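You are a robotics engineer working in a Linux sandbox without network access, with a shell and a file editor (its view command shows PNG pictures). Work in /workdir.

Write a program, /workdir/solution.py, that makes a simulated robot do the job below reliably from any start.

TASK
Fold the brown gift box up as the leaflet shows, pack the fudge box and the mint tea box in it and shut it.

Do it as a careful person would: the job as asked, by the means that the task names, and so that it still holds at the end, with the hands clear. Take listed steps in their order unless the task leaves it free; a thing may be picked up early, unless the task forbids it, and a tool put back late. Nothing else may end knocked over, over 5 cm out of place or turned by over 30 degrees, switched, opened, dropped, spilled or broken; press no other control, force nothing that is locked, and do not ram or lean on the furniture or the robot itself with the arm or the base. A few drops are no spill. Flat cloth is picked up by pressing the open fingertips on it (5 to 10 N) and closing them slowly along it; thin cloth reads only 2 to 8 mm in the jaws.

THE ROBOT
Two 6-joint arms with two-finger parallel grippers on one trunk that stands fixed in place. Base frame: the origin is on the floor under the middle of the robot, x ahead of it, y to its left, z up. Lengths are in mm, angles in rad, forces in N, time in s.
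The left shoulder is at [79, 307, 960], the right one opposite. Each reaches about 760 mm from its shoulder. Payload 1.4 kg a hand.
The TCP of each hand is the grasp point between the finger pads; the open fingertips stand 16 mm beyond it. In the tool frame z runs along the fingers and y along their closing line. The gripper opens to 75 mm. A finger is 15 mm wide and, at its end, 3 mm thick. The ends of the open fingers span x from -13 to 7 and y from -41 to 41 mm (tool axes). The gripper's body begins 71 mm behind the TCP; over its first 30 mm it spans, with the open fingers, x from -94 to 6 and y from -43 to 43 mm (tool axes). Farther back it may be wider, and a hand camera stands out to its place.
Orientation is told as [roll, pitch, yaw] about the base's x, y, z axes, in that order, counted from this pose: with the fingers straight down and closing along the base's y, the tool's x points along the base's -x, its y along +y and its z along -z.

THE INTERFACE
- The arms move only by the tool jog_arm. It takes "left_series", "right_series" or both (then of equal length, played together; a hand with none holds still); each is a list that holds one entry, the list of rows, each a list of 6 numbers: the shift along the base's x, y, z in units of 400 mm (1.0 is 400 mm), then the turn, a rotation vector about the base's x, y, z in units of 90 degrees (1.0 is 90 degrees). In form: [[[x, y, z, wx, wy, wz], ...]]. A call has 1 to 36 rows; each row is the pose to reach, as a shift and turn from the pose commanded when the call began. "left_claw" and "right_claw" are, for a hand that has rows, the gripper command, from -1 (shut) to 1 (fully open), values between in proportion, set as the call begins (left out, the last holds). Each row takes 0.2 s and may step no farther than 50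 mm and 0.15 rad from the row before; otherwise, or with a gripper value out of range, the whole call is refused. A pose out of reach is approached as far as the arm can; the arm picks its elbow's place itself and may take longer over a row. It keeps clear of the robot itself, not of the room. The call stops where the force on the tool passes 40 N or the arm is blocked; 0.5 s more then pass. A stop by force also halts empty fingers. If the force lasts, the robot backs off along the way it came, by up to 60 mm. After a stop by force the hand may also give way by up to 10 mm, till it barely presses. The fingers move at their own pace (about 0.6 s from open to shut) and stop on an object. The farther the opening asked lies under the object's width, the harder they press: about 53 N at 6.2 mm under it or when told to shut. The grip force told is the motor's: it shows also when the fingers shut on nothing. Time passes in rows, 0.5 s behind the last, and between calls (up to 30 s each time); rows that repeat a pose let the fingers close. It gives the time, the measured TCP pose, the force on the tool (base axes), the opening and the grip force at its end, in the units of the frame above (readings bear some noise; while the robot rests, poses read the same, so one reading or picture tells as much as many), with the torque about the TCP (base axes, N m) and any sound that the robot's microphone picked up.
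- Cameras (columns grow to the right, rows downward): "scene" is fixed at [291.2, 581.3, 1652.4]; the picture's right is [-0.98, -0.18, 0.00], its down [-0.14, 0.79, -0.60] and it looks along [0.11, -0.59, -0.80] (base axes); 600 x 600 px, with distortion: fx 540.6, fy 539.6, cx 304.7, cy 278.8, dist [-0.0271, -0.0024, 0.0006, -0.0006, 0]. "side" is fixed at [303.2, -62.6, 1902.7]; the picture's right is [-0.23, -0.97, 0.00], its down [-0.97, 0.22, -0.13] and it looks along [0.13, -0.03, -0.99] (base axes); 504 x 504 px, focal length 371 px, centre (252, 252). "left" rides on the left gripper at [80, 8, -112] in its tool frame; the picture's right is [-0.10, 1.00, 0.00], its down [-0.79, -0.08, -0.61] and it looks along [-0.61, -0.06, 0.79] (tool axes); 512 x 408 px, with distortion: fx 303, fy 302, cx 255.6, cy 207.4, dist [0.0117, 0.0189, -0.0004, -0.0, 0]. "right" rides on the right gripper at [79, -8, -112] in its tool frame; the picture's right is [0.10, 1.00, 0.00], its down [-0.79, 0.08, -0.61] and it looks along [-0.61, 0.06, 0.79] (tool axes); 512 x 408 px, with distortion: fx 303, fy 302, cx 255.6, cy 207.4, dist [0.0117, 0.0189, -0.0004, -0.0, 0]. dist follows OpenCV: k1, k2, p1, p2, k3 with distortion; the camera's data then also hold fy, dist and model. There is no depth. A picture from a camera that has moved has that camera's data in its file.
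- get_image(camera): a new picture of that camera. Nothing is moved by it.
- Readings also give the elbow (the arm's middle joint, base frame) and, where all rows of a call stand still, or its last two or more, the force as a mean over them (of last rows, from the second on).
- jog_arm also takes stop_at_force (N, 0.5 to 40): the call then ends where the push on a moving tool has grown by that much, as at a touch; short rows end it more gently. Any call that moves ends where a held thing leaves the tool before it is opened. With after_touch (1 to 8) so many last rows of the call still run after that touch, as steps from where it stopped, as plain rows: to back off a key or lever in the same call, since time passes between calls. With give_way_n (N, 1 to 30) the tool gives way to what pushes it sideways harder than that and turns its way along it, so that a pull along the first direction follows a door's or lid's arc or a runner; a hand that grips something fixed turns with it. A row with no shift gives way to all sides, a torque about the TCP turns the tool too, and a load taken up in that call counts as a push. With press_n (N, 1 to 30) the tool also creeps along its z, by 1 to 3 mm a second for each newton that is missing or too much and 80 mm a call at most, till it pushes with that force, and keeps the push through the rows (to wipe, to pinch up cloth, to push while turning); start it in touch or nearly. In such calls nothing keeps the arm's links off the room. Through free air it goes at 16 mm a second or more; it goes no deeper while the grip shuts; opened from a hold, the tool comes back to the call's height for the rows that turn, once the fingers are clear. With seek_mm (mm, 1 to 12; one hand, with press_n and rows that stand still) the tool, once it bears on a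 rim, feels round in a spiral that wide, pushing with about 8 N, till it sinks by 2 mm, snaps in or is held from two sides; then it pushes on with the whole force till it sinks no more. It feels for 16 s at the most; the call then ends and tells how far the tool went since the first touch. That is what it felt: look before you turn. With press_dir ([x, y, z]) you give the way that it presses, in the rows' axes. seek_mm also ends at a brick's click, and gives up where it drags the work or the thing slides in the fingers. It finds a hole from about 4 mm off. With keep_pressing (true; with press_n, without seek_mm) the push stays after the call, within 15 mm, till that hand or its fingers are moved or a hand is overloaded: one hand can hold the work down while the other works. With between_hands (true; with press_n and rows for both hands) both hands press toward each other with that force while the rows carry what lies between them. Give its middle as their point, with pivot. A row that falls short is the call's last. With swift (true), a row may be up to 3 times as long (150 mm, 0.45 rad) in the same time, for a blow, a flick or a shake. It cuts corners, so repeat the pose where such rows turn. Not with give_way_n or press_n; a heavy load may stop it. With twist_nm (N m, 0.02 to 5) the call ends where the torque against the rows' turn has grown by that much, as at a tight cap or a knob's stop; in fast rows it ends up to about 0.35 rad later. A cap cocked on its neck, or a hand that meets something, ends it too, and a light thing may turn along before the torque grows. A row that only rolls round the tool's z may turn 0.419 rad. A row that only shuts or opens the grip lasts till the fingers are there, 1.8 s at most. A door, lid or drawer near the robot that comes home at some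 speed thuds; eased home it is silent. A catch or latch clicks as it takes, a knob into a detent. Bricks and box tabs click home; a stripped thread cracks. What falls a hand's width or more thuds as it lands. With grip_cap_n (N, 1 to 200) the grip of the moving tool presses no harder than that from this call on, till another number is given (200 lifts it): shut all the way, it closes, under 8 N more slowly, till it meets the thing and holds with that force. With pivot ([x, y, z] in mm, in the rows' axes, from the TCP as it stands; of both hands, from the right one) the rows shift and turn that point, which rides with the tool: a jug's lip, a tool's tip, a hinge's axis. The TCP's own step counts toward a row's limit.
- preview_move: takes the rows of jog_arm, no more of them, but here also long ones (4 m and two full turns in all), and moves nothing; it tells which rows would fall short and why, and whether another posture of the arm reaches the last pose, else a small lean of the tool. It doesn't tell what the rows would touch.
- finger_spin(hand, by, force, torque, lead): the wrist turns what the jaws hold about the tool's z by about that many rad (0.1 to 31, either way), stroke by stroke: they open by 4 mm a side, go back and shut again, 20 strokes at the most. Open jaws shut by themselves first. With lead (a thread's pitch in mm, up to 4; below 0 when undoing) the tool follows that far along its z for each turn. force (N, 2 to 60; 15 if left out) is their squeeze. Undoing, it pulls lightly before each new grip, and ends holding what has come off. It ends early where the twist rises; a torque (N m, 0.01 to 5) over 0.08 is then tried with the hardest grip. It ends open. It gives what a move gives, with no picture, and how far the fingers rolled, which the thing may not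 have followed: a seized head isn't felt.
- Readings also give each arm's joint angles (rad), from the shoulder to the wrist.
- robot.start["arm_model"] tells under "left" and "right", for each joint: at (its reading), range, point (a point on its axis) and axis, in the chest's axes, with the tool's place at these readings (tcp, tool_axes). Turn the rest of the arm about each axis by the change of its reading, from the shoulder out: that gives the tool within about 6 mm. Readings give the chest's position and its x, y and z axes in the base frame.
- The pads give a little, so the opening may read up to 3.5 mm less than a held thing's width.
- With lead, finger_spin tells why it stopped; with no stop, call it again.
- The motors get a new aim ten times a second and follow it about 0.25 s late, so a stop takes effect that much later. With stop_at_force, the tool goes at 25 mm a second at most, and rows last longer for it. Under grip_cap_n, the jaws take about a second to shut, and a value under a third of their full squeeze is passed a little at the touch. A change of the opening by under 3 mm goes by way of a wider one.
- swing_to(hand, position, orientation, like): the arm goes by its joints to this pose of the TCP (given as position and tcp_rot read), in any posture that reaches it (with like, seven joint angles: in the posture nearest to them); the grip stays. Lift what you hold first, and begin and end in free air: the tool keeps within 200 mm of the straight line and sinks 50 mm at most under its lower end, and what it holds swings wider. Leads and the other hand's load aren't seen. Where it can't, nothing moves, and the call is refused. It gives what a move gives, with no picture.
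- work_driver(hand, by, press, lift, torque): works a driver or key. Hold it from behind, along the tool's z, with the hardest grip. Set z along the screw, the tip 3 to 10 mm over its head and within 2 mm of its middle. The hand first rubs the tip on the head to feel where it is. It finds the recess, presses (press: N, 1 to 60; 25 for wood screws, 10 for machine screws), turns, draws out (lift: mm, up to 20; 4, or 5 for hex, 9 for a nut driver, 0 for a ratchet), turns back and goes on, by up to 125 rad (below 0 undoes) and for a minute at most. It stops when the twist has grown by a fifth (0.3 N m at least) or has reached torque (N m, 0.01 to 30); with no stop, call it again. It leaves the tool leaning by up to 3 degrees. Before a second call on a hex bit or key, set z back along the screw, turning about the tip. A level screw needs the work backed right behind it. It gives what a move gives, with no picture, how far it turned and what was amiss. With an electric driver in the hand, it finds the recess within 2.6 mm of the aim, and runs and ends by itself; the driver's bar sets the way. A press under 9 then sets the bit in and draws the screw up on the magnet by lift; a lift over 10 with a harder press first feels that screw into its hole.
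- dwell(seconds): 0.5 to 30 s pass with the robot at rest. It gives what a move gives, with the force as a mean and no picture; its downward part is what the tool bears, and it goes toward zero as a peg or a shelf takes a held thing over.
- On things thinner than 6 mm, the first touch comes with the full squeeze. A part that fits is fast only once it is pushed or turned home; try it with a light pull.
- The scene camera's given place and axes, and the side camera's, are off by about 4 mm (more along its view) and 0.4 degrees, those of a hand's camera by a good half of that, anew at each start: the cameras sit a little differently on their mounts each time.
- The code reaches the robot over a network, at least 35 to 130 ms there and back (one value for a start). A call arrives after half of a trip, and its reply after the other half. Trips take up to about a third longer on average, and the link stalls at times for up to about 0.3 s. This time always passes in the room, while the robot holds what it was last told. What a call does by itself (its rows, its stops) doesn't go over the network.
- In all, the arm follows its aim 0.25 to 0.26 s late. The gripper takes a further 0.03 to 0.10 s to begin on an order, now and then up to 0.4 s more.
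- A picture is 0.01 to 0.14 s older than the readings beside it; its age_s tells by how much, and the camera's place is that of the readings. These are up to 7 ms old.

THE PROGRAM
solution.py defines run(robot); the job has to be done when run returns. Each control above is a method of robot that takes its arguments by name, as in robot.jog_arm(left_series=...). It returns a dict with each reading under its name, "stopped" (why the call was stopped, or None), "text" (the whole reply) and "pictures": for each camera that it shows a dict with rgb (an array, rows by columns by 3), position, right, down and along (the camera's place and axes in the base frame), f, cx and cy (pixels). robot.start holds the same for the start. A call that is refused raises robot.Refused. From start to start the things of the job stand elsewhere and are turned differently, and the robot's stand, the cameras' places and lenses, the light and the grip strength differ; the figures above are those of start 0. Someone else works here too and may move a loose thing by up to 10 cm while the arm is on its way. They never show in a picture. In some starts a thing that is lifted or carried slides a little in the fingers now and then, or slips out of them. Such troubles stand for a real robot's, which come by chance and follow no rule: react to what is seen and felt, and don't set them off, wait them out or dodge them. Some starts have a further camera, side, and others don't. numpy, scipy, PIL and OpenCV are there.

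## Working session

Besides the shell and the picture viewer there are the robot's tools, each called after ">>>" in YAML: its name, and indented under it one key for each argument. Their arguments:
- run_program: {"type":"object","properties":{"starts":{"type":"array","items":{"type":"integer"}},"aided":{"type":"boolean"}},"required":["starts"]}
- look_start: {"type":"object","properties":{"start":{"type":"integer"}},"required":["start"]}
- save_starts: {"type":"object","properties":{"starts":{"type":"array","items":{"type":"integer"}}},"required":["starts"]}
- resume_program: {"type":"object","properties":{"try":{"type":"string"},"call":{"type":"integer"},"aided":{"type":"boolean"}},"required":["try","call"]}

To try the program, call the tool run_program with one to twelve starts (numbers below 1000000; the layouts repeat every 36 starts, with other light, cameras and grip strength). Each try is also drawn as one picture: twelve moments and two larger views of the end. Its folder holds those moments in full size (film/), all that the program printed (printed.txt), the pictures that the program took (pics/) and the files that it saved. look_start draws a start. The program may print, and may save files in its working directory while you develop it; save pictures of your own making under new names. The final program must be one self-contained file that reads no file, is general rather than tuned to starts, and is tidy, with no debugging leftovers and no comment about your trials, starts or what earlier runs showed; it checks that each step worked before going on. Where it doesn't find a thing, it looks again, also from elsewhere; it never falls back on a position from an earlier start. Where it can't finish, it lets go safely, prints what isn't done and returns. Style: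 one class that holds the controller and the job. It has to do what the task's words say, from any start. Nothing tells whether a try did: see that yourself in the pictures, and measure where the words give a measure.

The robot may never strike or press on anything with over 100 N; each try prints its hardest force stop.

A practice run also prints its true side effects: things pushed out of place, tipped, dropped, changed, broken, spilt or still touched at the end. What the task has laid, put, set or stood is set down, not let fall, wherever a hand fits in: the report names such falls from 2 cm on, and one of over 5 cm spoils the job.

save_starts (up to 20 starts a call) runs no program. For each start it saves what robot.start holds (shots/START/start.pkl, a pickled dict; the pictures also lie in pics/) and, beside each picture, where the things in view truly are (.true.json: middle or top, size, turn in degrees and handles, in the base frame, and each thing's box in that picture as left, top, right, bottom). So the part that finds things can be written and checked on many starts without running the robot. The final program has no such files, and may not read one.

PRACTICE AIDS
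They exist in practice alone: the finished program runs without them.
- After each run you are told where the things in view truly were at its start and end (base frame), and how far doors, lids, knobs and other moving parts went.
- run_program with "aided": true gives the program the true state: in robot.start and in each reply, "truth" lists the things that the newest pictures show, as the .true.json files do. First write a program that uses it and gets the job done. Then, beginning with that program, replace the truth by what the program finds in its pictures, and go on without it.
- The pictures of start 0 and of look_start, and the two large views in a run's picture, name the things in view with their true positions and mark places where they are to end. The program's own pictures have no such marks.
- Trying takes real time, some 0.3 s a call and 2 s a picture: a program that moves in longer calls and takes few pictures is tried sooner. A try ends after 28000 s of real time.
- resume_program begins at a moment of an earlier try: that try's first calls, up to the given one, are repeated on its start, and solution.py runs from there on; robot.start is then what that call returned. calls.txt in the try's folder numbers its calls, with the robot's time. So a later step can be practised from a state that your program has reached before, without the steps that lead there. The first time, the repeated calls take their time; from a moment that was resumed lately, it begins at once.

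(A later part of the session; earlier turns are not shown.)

View /workdir/v/a.png

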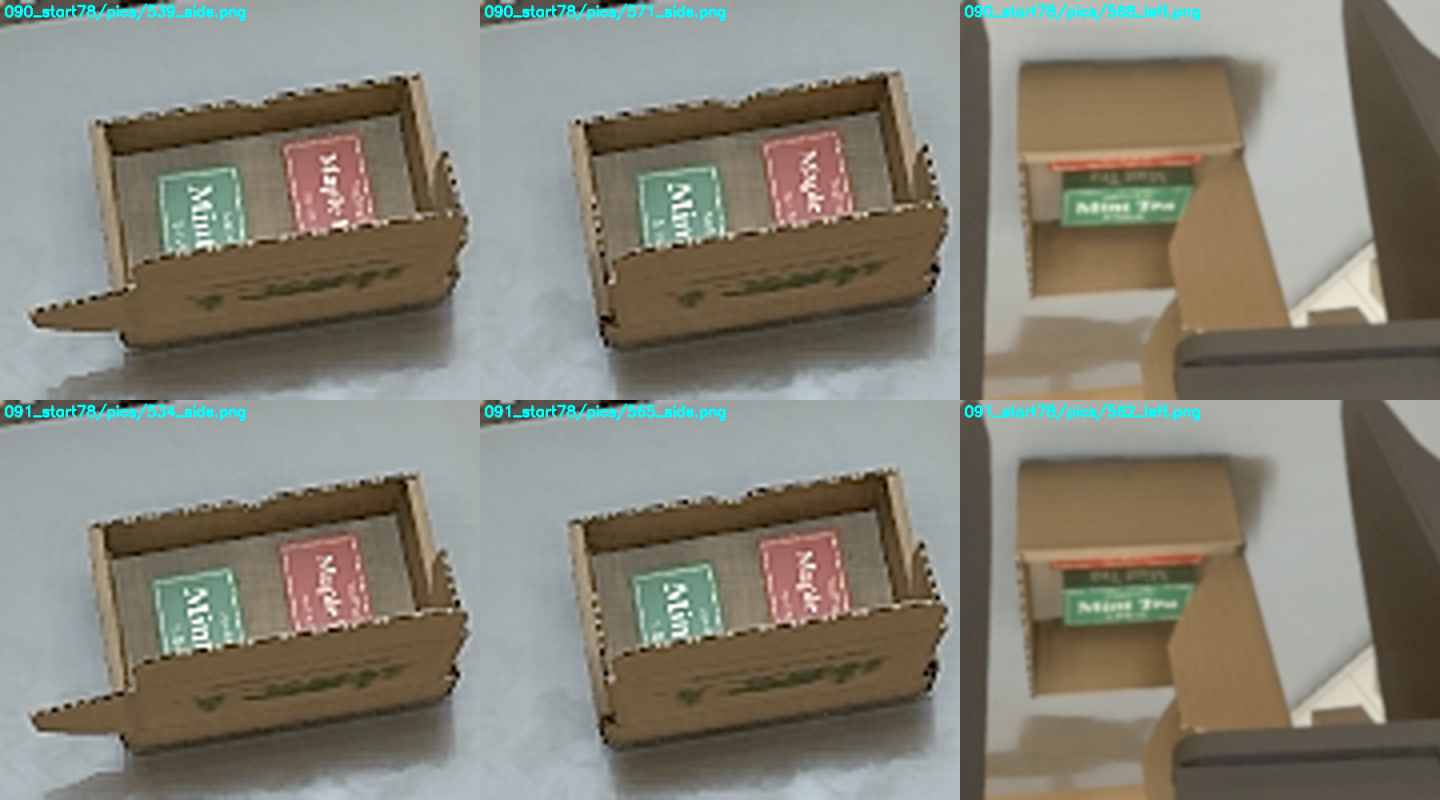

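```bash
cd /workdir; ls; wc -l src/*; cat src/a_head.py
```

```text
exp
pics
runs
shots
solution.py
src
start0
tools
v
  165 src/a_head.py
  207 src/b_arm.py
  413 src/c_eye.py
   47 src/d_prep.py
  350 src/e_fold.py
  188 src/f_pack.py
  165 src/g_lid.py
  251 src/h_job.py
 1786 total
"""Folds a flat mailer box, packs two small boxes in it and shuts it.

The box's own frame has its origin on the table under the middle of the box's floor, u toward
the lid, v to the left and z up. Lengths are in mm, forces in N, hinge angles in degrees.
"""
import re
from contextlib import suppress
from copy import copy
from types import SimpleNamespace

import cv2
import numpy as np
from scipy.ndimage import map_coordinates
from scipy.spatial.transform import Rotation

HANDS = ('left', 'right')
SIDE = {'left': 1, 'right': -1}
OTHER = {'left': 'right', 'right': 'left'}
TABLE = 740.0
TRUNK = (810.0, 855.0)  # the heights between which the plate under the shoulders lies
FINGERTIP = 16.0
OPEN = 75.0
DOWN = np.array([0.0, 0.0, -1.0])

# The arms: joints in use, their stiffness (N mm / rad), the lag that their friction causes, and
# the play and the share of flex that lie between the motors and the links.
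JOINTS = [0, 1, 3, 4, 5, 6]
STIFFNESS = np.array([80e3, 80e3, 80e3, 10e3, 10e3, 10e3])
FRICTION = np.radians([0.4, 1.25, 0.9, 0.8, 0.6, 0.7])
PLAY = np.radians([0.13, 0.02, 0.02, 0.12, 0.12, 0.25])
FLEX = 0.07
# Spread of what the readings hide: joint offsets, sag, tool turn (degrees), tool and base shift.
HIDDEN = np.array([1, 1, 1, 2, 2, 2, 0.1, 1.5, 1.5, 2.5, 2.5, 0.5, 0.6, 0.6, 0.6, 2.5, 2.5, 2.5, 10, 10, 5])
# A finger's outline in the tool frame, from the fingertip: x, thickness, z.
FINGER = np.array([(7, 3, 0), (-8, 3, 0), (-42, 12, -40), (-66, 17, -57), (-94, 22, -66), (-94, 22, -87),
                   (7, 22, -87)], float)
ROCKED = 14.0  # how far the flat lid's weight tips the floor while only the front wall stands
TUCKED = 68.0  # a lid rests farther down than this only with its flap inside the box
LID_HINGE = np.array([66.3, 0.0, 66.5])
THROAT = np.array([7.0, 0.0, -78.0])  # the bar that spans the fingers' roots
APEX = (5.0, 2.1)  # the corner of a fingertip that its camera sees: x, and y beyond the pad

# Places of the left hand over the table (x, y, height, then out, ahead, yaw as in tool) for the first looks.
SURVEY = [(380, 280, 240, 0, 4, -90), (300, 300, 260, 25, 25, -30), (420, 160, 260, 10, 18, -70)]
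PARK = (380, 345, 190, 12, 8, -80)
CALIBRATION = [(300, 200, 230, 20, 10, 0), (300, 130, 130, 0, 25, 0), (340, 150, 130, 35, 0, 0),
               (330, 170, 150, 45, 20, 20), (390, 250, 120, 55, 10, 0), (370, 130, 150, 10, 10, 50),
               (430, 170, 140, 10, 10, -45), (380, 210, 110, 25, 0, -90), (400, 150, 170, 0, 0, -110),
               (320, 200, 190, 10, 0, -60)]

# Poses of the box (x, y, yaw): while its lid lies flat, while its sides are folded, and while it is shut.
FIRST_PLACES = np.array([(358, 35, 25), (355, 60, 30), (355, 95, 33)], float)
SIDES_PLACE = np.array([415.0, 0.0, 0.0])
LID_PLACE = np.array([400.0, 0.0, 0.0])
# Where the hands come low over the table beside the box: from and to x, from and to y.
LOW_WAYS = [(280, 490, 0, 375), (355, 435, -370, 0), (340, 480, -305, 0)]
# Where a fingertip may press on the blank to slide it.
SPOTS = [(0, 190), (0, -190), (95, 130), (95, -130), (-95, 130), (-95, -130), (190, 115), (190, -115),
         (200, 0), (-90, 0)]
# While the lid is carried down: its tilt, and the push toward its hinge.
CLOSING = [(12, 2.5), (22, 2.5), (32, 2.8), (44, 2.8), (54, 2.5), (62, 2.2), (71, 2.0)]

CELL = 5.0
MAP_X, MAP_Y = np.meshgrid(np.arange(0, 1050, CELL), np.arange(-700, 700, CELL), indexing='ij')


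def vec(*values):
    return np.array(values, float)


def unit(v):
    return np.asarray(v, float) / np.linalg.norm(v)


def expm(w):
    return Rotation.from_rotvec(w).as_matrix()


def logm(matrix):
    return Rotation.from_matrix(matrix).as_rotvec()


def turn(axis, degrees):
    return expm(np.eye(3)['xyz'.index(axis)] * np.radians(degrees))


def cos(degrees):
    return np.cos(np.radians(degrees))


def sin(degrees):
    return np.sin(np.radians(degrees))


def tool(out=0, ahead=0, yaw=0):
    """A left hand's axes: fingers down, turned by yaw, then leaning back and out to its side."""
    return turn('x', -out) @ turn('y', -ahead) @ turn('z', yaw) @ np.diag([-1.0, 1.0, -1.0])


def blank_panels():
    """The blank's panels, parents first: name -> parent, point on the hinge, its axis, outline."""
    def both(half):
        return half + [(u, -v) for u, v in reversed(half)]

    panels = {
        'floor': (None, (64, 0), (0, 1), both([(-64, 103.3), (64, 103.3)])),
        'front wall': ('floor', (-64, 0), (0, 1),
                       both([(-64, 100), (-128.7, 100), (-128.7, 11), (-121, 8), (-117.7, 1)])),
        'back wall': ('floor', (64, 0), (0, -1), both([(64, 100), (129, 100)])),
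        'lid': ('back wall', (129, 0), (0, -1), both([(129, 92), (253.3, 92)])),
        'tuck flap': ('lid', (253.3, 0), (0, -1), both([(253.3, 88), (293, 88), (303, 85.3), (310.3, 78), (313, 68)])),
    }
    ear = [(126, 100), (124, 135), (111, 160), (70, 160), (67, 157), (67, 100)]
    for hand, s in SIDE.items():
        for name, parent, hinge, outline in (
                ('front ear', 'front wall', 99.9, [(-u, v) for u, v in ear]),
                ('back ear', 'back wall', 99.9, ear),
                ('outer wall', 'floor', 103.3, [(-65, 103.3), (-65, 168.3), (65, 168.3), (65, 103.3)]),
                ('wall top', hand + ' outer wall', 168.3, [(-62, 168.3), (-62, 175), (62, 175), (62, 168.3)]),
                ('inner wall', hand + ' wall top', 175,
                 [(-62, 175), (-58, 238), (-46, 238), (-44, 241), (-24, 241), (-22, 238), (22, 238), (24, 241),
                  (44, 241), (46, 238), (58, 238), (62, 175)]),
                ('lid wing', 'lid', 92.1,
                 [(130, 92), (133, 103), (141, 118), (155, 131), (184, 148), (227, 148), (247, 92)])):
            panels[f'{hand} {name}'] = (parent, (0, s * hinge), (s, 0), [(u, s * v) for u, v in outline])
    return panels


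PANELS = blank_panels()
LEAFLET = (420, 193, 275)
ITEMS = {'fudge box': (110, 52, 20), 'mint tea box': (100, 55, 20)}
CORNERS = np.array([(x, y, z) for x in (-0.5, 0.5) for y in (-0.5, 0.5) for z in (0, 1)])


class GiftBoxPacker:
    """Drives the two arms, reads the cameras and does the job step by step."""

    def __init__(self, robot):
        self.robot = robot
        self.troubles = RuntimeError, ValueError, IndexError, cv2.error, robot.Refused
        self.reading = robot.start
        self.fixed = {name: np.zeros(6) for name in robot.start['pictures'] if name not in HANDS}
        self.tones = {}
        self.arms = {}
        for hand in HANDS:
            model, chest = robot.start['arm_model'][hand], np.array(robot.start['chest position'])
            axis = np.array(model['axis'])[JOINTS]
            axes = Rotation.from_matrix(np.array(model['tool_axes']).T).as_matrix()
            self.arms[hand] = SimpleNamespace(
                zero=np.array(model['at'])[JOINTS], limits=np.array(model['range'])[JOINTS],
                point=np.array(model['point'])[JOINTS] + chest, axis=axis / np.linalg.norm(axis, axis=1)[:, None],
                tip=np.array(model['tcp']) + chest + FINGERTIP * axes[:, 2], axes=axes,
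                errors=np.zeros(len(HIDDEN)), doubt=np.diag(HIDDEN ** 2.0), camera_shift=np.zeros(3),
                lag=np.zeros(6), rise=0.0, bears=np.zeros(3))
            self.forget_command(hand)
        self.unsure = False
        self.clicks = 0
        self.box = np.zeros(3)
        self.angles = dict.fromkeys(PANELS, 0.0)
        self.table = None
        self.leaflet = None
        self.items = dict.fromkeys(ITEMS)
        self.load = None
        self.grasps_tried = []
```

```bash
cd /workdir; cat src/g_lid.py src/h_job.py
```

```text
    # ------------------------------------------------------------------ the lid

    @staticmethod
    def flap_frame(lid, flap):
        """Where the tuck flap's hinge is and how the flap is turned; lid is the lid's tilt from upright."""
        return LID_HINGE + turn('y', -lid) @ vec(0, 0, 124.3), turn('y', -lid - flap)

    def flap_grip(self, hand, lid, flap, press=0.0, back=0.0, most=90):
        """The pose of a hand that grips the tuck flap and presses toward the lid's hinge; most limits its tilt."""
        hinge, rotation = self.flap_frame(lid, flap)
        axes = turn('y', -min(lid + flap, most)) @ tool(55, 0, -90)
        point = hinge + rotation @ vec(0, 35, 44)
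        return self.at(hand, point - back * axes[:, 2], axes, turn('y', -lid) @ DOWN * press)

    def beside_lid(self, hand):
        return self.at(hand, (20, 190, 240), tool(45, 20, -90))

    def steepest(self, hand, pose):
        """The largest tilt, less a margin, at which a hand reaches pose(tilt)."""
        return next((tilt - 2 for tilt in range(88, 30, -2) if self.posture(hand, *pose(tilt)[:2]) is not None), 30)

    def hold_lid(self, hand, press):
        """Grips the open lid by its tuck flap and presses the box down through it. Gives how far the hand can tilt."""
        angles = self.angles['lid'] - 2, self.angles['tuck flap']
        most = self.steepest(hand, lambda tilt: self.flap_grip(hand, *angles, 0, 75, tilt + 4))
        self.move({hand: [self.beside_lid(hand), self.flap_grip(hand, *angles, 0, 75, most)]}, gaps={hand: OPEN})
        self.move({hand: self.flap_grip(hand, *angles, 0, 0, most)}, step=15)
        self.grip_card(hand)
        self.move({hand: self.flap_grip(hand, *angles, press, 0, most)})
        self.trace('lid held')
        return most

    def hold_side_wall(self, hand, force, lean):
        """Holds the box down with shut fingers on a side wall's front end."""
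        def pose(height, out=0.0, press=0.0):
            axes = tool(lean, 12, -90)
            return self.at(hand, vec(-48, 100 + out, height) - axes @ vec(7, 0, -29), axes, press * DOWN)

        self.move({hand: [pose(104, 25), pose(101), pose(86)]}, gaps={hand: 0}, step=20)
        self.move({hand: [pose(68), pose(68, 0, force)]}, step=6, rest=1)
        self.trace('box held')

    def raise_lid(self, hand):
        """Bends a lid that leans forward far back, so that it comes to rest upright."""
        other, lid, flap = OTHER[hand], self.angles['lid'], self.angles['tuck flap']
        self.move({other: self.at(other, (-70, 190, 130), tool(50, 12, -90))}, gaps={other: 0})
        self.hold_side_wall(other, 9, 64)
        most = self.hold_lid(hand, 2)
        self.move({hand: [self.flap_grip(hand, angle, flap, 3, 0, most) for angle in np.linspace(lid, -10 - lid, 5)]},
                  step=12)
        self.trace('lid raised')
        self.wait(3)
        self.move({hand: self.flap_grip(hand, 0, flap, most=most)}, step=12)
        self.angles['lid'] = 0
        self.let_go(hand, OPEN)
        self.trace('lid free')
        self.leave_wall(other)

    def leave_wall(self, hand):
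        self.lift(hand, 15)
        self.draw_back(hand, 70)

    def fold_wing(self, hand):
        self.sweep(hand, vec(69, 92, 138), ((60, 60, 60), (25, 30, 35), (0, 0, 0)), 3.0, 147)
        self.angles[hand + ' lid wing'] = 88

    def bend_flap(self, hand):
        """Bends the tuck flap in the grip as far as the wrist goes, then presses it on with the upper finger."""
        def pressing(flap, tilt, force, gap=36, lid=8):
            firm = np.clip((flap - rest) / (rest + 25), 0.2, 1)  # a crease that was bent before is softer
            hinge, rotation = self.flap_frame(firm * lid, flap)
            point, axes = hinge + rotation @ vec(1.5, 35, 39), turn('y', -tilt) @ tool(55, 0, -90)
            push = firm * force * unit(LID_HINGE + (-3 * firm * lid, 35, 0) - point)
            return self.pad(hand, point - 7 * axes[:, 0], axes, 1, push, gap)

        rest = self.angles['tuck flap']
        most = self.steepest(hand, lambda tilt: pressing(104, tilt, 0))
        self.hold_lid(hand, 4)
        start = self.angles['lid'], rest
        self.angles.update({'lid': 0, 'tuck flap': 60})
        self.move({hand: [self.flap_grip(hand, *angles, 5) for angles in np.linspace(start, (-4, most + 10), 6)]},
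                  step=12, rest=8)
        self.trace(f'flap softened {most}')
        self.move({hand: self.flap_grip(hand, 9, most - 4, 5)}, step=12, rest=1)
        self.trace('flap bent')
        self.check_card(hand)
        self.move({hand: pressing(most - 1, most + 3, 4.5, 10)}, gaps={hand: 10}, rest=1)
        self.trace('flap a')
        self.move({hand: pressing(90, most, 4.5)}, gaps={hand: 36}, step=8, rest=1)
        self.trace('flap b')
        for force in np.arange(4.5, 8.6, 0.5):
            self.move({hand: pressing(102, most, force)}, step=5, rest=1)
            self.trace(f'flap {force:.1f}')
            if self.miss(hand)[2] < 2 * force - 4.5:
                break
        self.move({hand: pressing(104, most, 0.8 * force, lid=-1)}, step=6, rest=1)
        self.trace('upright')
        if abs(self.miss(hand)[2]) > 10:
            self.angles.update({'lid': 10, 'tuck flap': 45})
            raise RuntimeError('the tuck flap does not bend')

    def astride_lid(self, hand, lid, down=0.0, off=0.0, gap=43, bend=0.0):
        """The pose of a hand that has the lid and its folded flap between its jaws and pushes toward the hinge."""
        hinge, rotation = self.flap_frame(lid, 115)
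        point = hinge + rotation @ vec(1.5, 22, 43)
        out = np.interp(lid, (0, 50), (48, 40)) + off / 6
        axes = turn('y', np.interp(lid, (0, 30), (12, 21)) - lid) @ tool(out, 0, -90)
        push = turn('y', -lid) @ vec(-bend, 0, -down)
        return self.pad(hand, point - 6 * axes[:, 0] - off * axes[:, 2], axes, -1, push, gap)

    def take_lid(self, hand):
        """Takes the lid and its folded flap over from the other hand, which then holds the box down by a side wall."""
        other = OTHER[hand]
        self.move({hand: [self.beside_lid(hand), self.astride_lid(hand, 0, off=60, gap=58)]}, gaps={hand: 64})
        self.move({hand: self.astride_lid(hand, 0, off=6, gap=58)}, step=12)
        self.trace('astride')
        tip, axes, push = *self.true_pose(other, self.arms[other].aim)[:2], self.arms[other].push
        for down, share, gap in ((0, 0.9, 52), (0, 0.8, 43), (2.5, 0, 43)):
            self.move({hand: self.astride_lid(hand, 0, down, gap=gap), other: (tip, axes, share * push)},
                      gaps={hand: gap}, rest=1)
            self.trace('handed')
        away = [(tip - back * axes[:, 2], turn('y', ease) @ axes, np.zeros(3)) for back, ease in ((25, 6), (90, 30))]
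        self.move({other: away}, step=12)
        self.hold_side_wall(other, 6, 56)

    def lower_lid(self, hand):
        """Carries the lid down between the jaws till its flap is inside the front wall."""
        other, way = OTHER[hand], [self.beside_lid(hand), self.astride_lid(hand, 0, off=60), self.astride_lid(hand, 0)]
        bend = 2.4
        for lid, down in CLOSING:
            if lid > 35 and self.arms[other].push.any():
                self.leave_wall(other)
            self.move({hand: self.astride_lid(hand, lid, down, bend=bend)}, step=8, rest=1)
            way.append(self.astride_lid(hand, lid))
            squeeze = self.reading[hand + '_gripper_force']
            self.trace(f'{lid:.0f} ({squeeze})')
            behind, _, outward = self.miss(hand) @ turn('z', self.box[2]) @ turn('y', -lid)
            bend = np.clip(bend + (behind - np.clip(behind, -11, -3)) / 8, 1, 2.4)
            if outward < -15 or self.astray(hand) > 30 or squeeze > 20:
                self.move({hand: way[::-1]}, step=12, gaps={hand: OPEN})
                self.angles['lid'] = 0.5 * (lid - 13)
                raise RuntimeError('the tuck flap slipped from the fingers')

    def press_shut(self, hand):
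        """Takes the nearly shut lid over from the other hand and presses it home."""
        def on_lid(lid, force=0.0, off=0.0):
            fold = turn('y', -lid)
            return self.touch(hand, LID_HINGE + fold @ vec(1.5 + off, 55, 100), axes, -fold[:, 0], force * DOWN)

        other, axes = OTHER[hand], tool(46, -5, -90)
        self.move({hand: [self.at(hand, (-15, 170, 180), axes), on_lid(62, off=25), on_lid(62)]}, gaps={hand: 0})
        self.move({hand: [on_lid(68, 1), on_lid(75, 3.5)]}, step=6, rest=1)
        self.trace('taken')
        self.draw_back(other, 40, step=10, gaps={other: 49})
        self.draw_back(other, 35, step=15, gaps={other: OPEN})
        self.trace('let go')
        self.move({hand: [on_lid(82, 4.5), on_lid(90, 6), on_lid(91, 9)]}, step=5, rest=2)
        self.trace('shut')
        self.wait(6)
        ajar = self.miss(hand)[2] > 8
        self.move({hand: [on_lid(90), on_lid(90, off=50)]}, step=8, rest=1)
        self.angles.update({'lid': 80 if ajar else 90, 'tuck flap': 90})
        if ajar:
            raise RuntimeError('the lid does not go all the way down')

    # ------------------------------------------------------------------ the steps of the job

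    def survey(self, *hinges):
        """Parks both hands and finds the box again, wherever it has got to. Gives the pictures."""
        self.park()
        self.renew_command()
        if min(map(self.gap, HANDS)) < OPEN - 5:
            self.grip(dict.fromkeys(HANDS, OPEN), rows=2)
        box, angles = self.box, dict(self.angles)
        for place, wide in ((None, False), (None, True), (SURVEY[0], True), (SURVEY[1], True)):
            if place:
                self.hover(place)
            self.box, self.angles, views = box, dict(angles), self.look_at_table()
            if self.measure(*hinges, views=views, wide=wide) > 0.25:
                return views
        self.box, self.angles = box, angles
        raise RuntimeError('the gift box is not to be seen')

    def confirm(self, undone, least=-0.45):
        """Checks that these hinges are folded, and no longer at the angles named."""
        views = self.survey()
        failed = {name: angle for name, angle in undone.items() if self.shows(views, name, angle) < least}
        if failed:
            self.angles.update(failed)
            raise RuntimeError(f'not folded: {", ".join(failed)}')

    def measure_lid(self):
        """Measures the angles of the lid and of its tuck flap from above both sides."""
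        self.survey('lid')
        self.hover((self.box[0] + 50, 130, 360, 45, 30, -90), self.box[1])
        self.measure('lid', 'tuck flap')
        self.hover(PARK, self.box[1])

    def place_box(self, hand, place):
        """Finds the box, and slides it by its front wall if it stands far from this place."""
        self.survey()
        if (np.abs(self.box - place) > (14, 20, 6)).any():
            self.hold_front_wall(hand, place)
            self.let_go(hand)
            self.survey()

    def plan_slide(self):
        """The poses by which the blank gets past the leaflet to where both hands reach its front and back walls."""
        def clash(box):
            return (self.footprint(self.panels(box), 0) & leaflet).sum()

        def cost(way):
            return sum(np.linalg.norm(b - a) + sum(map(clash, np.linspace(a, b, 7)[1:]))
                       for a, b in zip([self.box] + way, way))

        leaflet = self.footprint(self.leaflet_faces()[:1], 15)
        goal = min(FIRST_PLACES, key=clash)
        ways = [[goal]]
        if abs(goal[2] - self.box[2]) > 50:
            ways += [[vec(x, y, self.box[2]), vec(x, y, goal[2]), goal] for x in (290, 320) for y in range(20, 201, 45)]
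        way = min(ways, key=cost)
        return [pose for a, b in zip([self.box] + way, way)
                for pose in np.linspace(a, b, int(abs(b[2] - a[2]) / 45) + 2)[1:]]

    def free_spot(self, hand, name, area):
        """The place nearest to a small box that is outside this area, on the table and easy to reach."""
        def cost(spot):
            outline = self.footprint([self.item_corners(name, spot)[[0, 2, 6, 4]]], 12)
            room = min(15, *(self.room(hand, self.grasp_pose(hand, spot, 30, back)) for back in (0, 70)))
            return 5 * (outline & area).sum() - 20 * room + np.linalg.norm(spot[:2] - self.items[name][:2]) / 5

        area = area | ~self.footprint([self.rectangle(*self.table)], 0)
        return min((vec(x, SIDE[hand] * y, 0) for x in (380, 420, 460, 500) for y in range(305, 506, 20)), key=cost)

    def make_room(self, way, views):
        """Lays the small boxes aside if the blank or the hands will pass where they lie."""
        poses = [pose for a, b in zip([self.box] + way, way) for pose in np.linspace(a, b, 5)]
        area = self.footprint([self.rectangle(*low) for low in LOW_WAYS]
                              + [panel for pose in poses for panel in self.panels(pose)], 12)
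        for hand, name in zip(HANDS, ITEMS):
            for _ in range(4):
                self.find_item(name, views)
                if not (self.footprint([self.item_corners(name, self.items[name])[[0, 2, 6, 4]]], 0) & area).any():
                    break
                spot = self.free_spot(hand, name, area)
                if np.linalg.norm(spot[:2] - self.items[name][:2]) < 15:
                    break
                self.store(hand, name, spot)
                views = self.survey()

    def lay_blank(self):
        for _ in range(4):
            views = self.survey()
            way = self.plan_slide()
            self.make_room(way, views)
            miss = self.box - way[-1]
            too_near = miss[0] + 1.8 * miss[2] < -15  # the right hand must fit between the trunk and the front wall
            if (np.abs(miss) < (12, 20, 5)).all() and not too_near:
                return
            self.drag(way[0])
            for pose in way[1:]:
                self.survey()
                self.drag(pose)
        raise RuntimeError('the blank did not get to its place')

    def stand_front_wall(self):
        self.angles['floor'] = 0
        self.lay_blank()
        if self.angles['front wall'] < 15:
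            self.move({'left': self.at('left', (-95, -65, 80), tool(18, 0, -90))})
            self.pinch_up('left', (-64, -65), (-128.7, -65), tool(18, 0, -90))
            self.angles['front wall'] = 20
        if self.angles['back wall'] < 10:
            self.pinch_up('left', (64, 121), (125, 121), tool(0, 0, -90))
            self.angles['back wall'] = 15
        self.fold_front_wall()
        self.confirm({'front wall': 10})

    def stand_back_wall(self):
        self.angles['floor'] = ROCKED
        self.survey()
        self.fold_back_wall()
        self.confirm({'back wall': 30})

    def start_side(self, hand):
        """Bends an inner wall up a little, so that a finger gets under it later."""
        self.place_box(OTHER[hand], SIDES_PLACE + (3, 0, 0))
        self.move({hand: self.at(hand, (0, 205, 90), tool(0, 25, 0))})
        self.pinch_up(hand, (0, 175), (0, 238), tool(0, 25, 0), 48)
        self.angles[hand + ' inner wall'] = 20

    def fold_ears(self, hand):
        self.survey()
        self.hold_front_wall(OTHER[hand], SIDES_PLACE)
        for wall in ('back', 'front'):
            if self.angles[f'{hand} {wall} ear'] < 45:
                self.fold_ear(hand, wall)
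        self.angles['back wall'] = 70
        self.let_go(OTHER[hand])
        self.confirm({f'{hand} {wall} ear': 0 for wall in ('back', 'front')})

    def stand_side(self, hand):
        self.survey()
        self.hold_front_wall(OTHER[hand], SIDES_PLACE)
        self.clicks = 0
        self.raise_side(hand)
        self.let_go(OTHER[hand])
        self.confirm({hand + ' outer wall': 10})

    def lock_side(self, hand):
        """Rolls a side wall over its ears and clicks it home. For the first side the back wall is held upright."""
        other = OTHER[hand]
        if self.angles[other + ' inner wall'] < 90:
            self.place_box(other, SIDES_PLACE)
            self.hold_back_ear(other)
        else:
            self.survey()
            self.hold_front_wall(other, SIDES_PLACE + (5, 0, 0))
        self.roll_side(hand)
        self.let_go(other, 35)
        self.park(other)
        self.press_home(hand)

    def pack_item(self, hand, name):
        for _ in range(4):
            self.find_item(name, self.survey())
            grasp = self.choose_grasp(hand, self.items[name], (30,))
            if grasp:
                break
            self.store(hand, name, self.free_spot(hand, name, self.footprint(self.panels(), 120)))
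        else:
            raise RuntimeError(f'the {name} cannot be gripped')
        self.pack(hand, name, *grasp)
        corners = self.look_inside(hand, name)
        if corners is None or corners[:, 0].min() < -58:
            raise RuntimeError(f'the {name} does not lie in its place')

    def turn_wing(self, hand):
        self.place_box(OTHER[hand], LID_PLACE)
        self.hold_lid(OTHER[hand], 11)
        self.fold_wing(hand)
        self.park(hand)
        self.let_go(OTHER[hand])
        self.confirm({hand + ' lid wing': 0})

    def shut_lid(self):
        for _ in range(3 if self.angles['tuck flap'] else 0):
            self.measure_lid()
            if not 7 < self.angles['lid'] < TUCKED:
                break
            self.raise_lid('right')
        if self.angles['lid'] < TUCKED:
            self.place_box('left', LID_PLACE)
            self.bend_flap('right')
            self.take_lid('left')
            self.lower_lid('left')
        self.press_shut('right')
        self.park()
        self.wait(5)
        self.confirm({'lid': 52}, 0.4)

    # ------------------------------------------------------------------ the job

    def steps(self):
        return [
            ('find the gift box', self.calibrate),
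            ('lay the blank in reach', self.lay_blank),
            ('fold up the front wall', self.stand_front_wall),
            ('fold up the back wall', self.stand_back_wall),
            *((f'lift the {hand} side', self.start_side, hand) for hand in HANDS),
            *((f'fold in the {hand} ears', self.fold_ears, hand) for hand in HANDS),
            ('fold up the right side', self.stand_side, 'right'),
            ('lock the right side', self.lock_side, 'right'),
            ('fold up the left side', self.stand_side, 'left'),
            ('lock the left side', self.lock_side, 'left'),
            *((f'pack the {name}', self.pack_item, hand, name) for hand, name in zip(HANDS, ITEMS)),
            *((f'fold in the {hand} lid wing', self.turn_wing, hand) for hand in HANDS),
            ('tuck the flap in and shut the lid', self.shut_lid),
        ]

    def withdraw(self):
        """Lets go with both hands and parks them, whatever they were doing."""
        load, self.load = self.load, None
        if load:
            with suppress(*self.troubles):
                self.put_back(*load)
        for hand in sorted(HANDS, key=lambda hand: -self.arms[hand].push[2]):
            self.arms[hand].bears = np.zeros(3)
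            if self.place_of(hand)[1] < 290 or self.place_of(hand)[2] < 150:
                with suppress(*self.troubles):
                    self.let_go(hand, min(self.gap(hand) + 35, OPEN))
                with suppress(*self.troubles):
                    self.park(hand)
        with suppress(*self.troubles):
            self.hover(PARK, self.box[1])
        with suppress(*self.troubles):
            self.renew_command()

    def attempt(self, what, step, *arguments):
        """Tries a step up to five times. Gives whether it worked."""
        for _ in range(5):
            try:
                step(*arguments)
                return True
            except self.troubles as trouble:
                print(f'Trouble in the step "{what}": {trouble}.')
                self.withdraw()
        return False

    def run(self):
        steps = self.steps()
        while steps and self.attempt(*steps[0]):
            steps.pop(0)
        undone = ', '.join(step[0] for step in steps)
        print(f'Not done: {undone}.' if undone else 'The gift box is packed and shut.')
```

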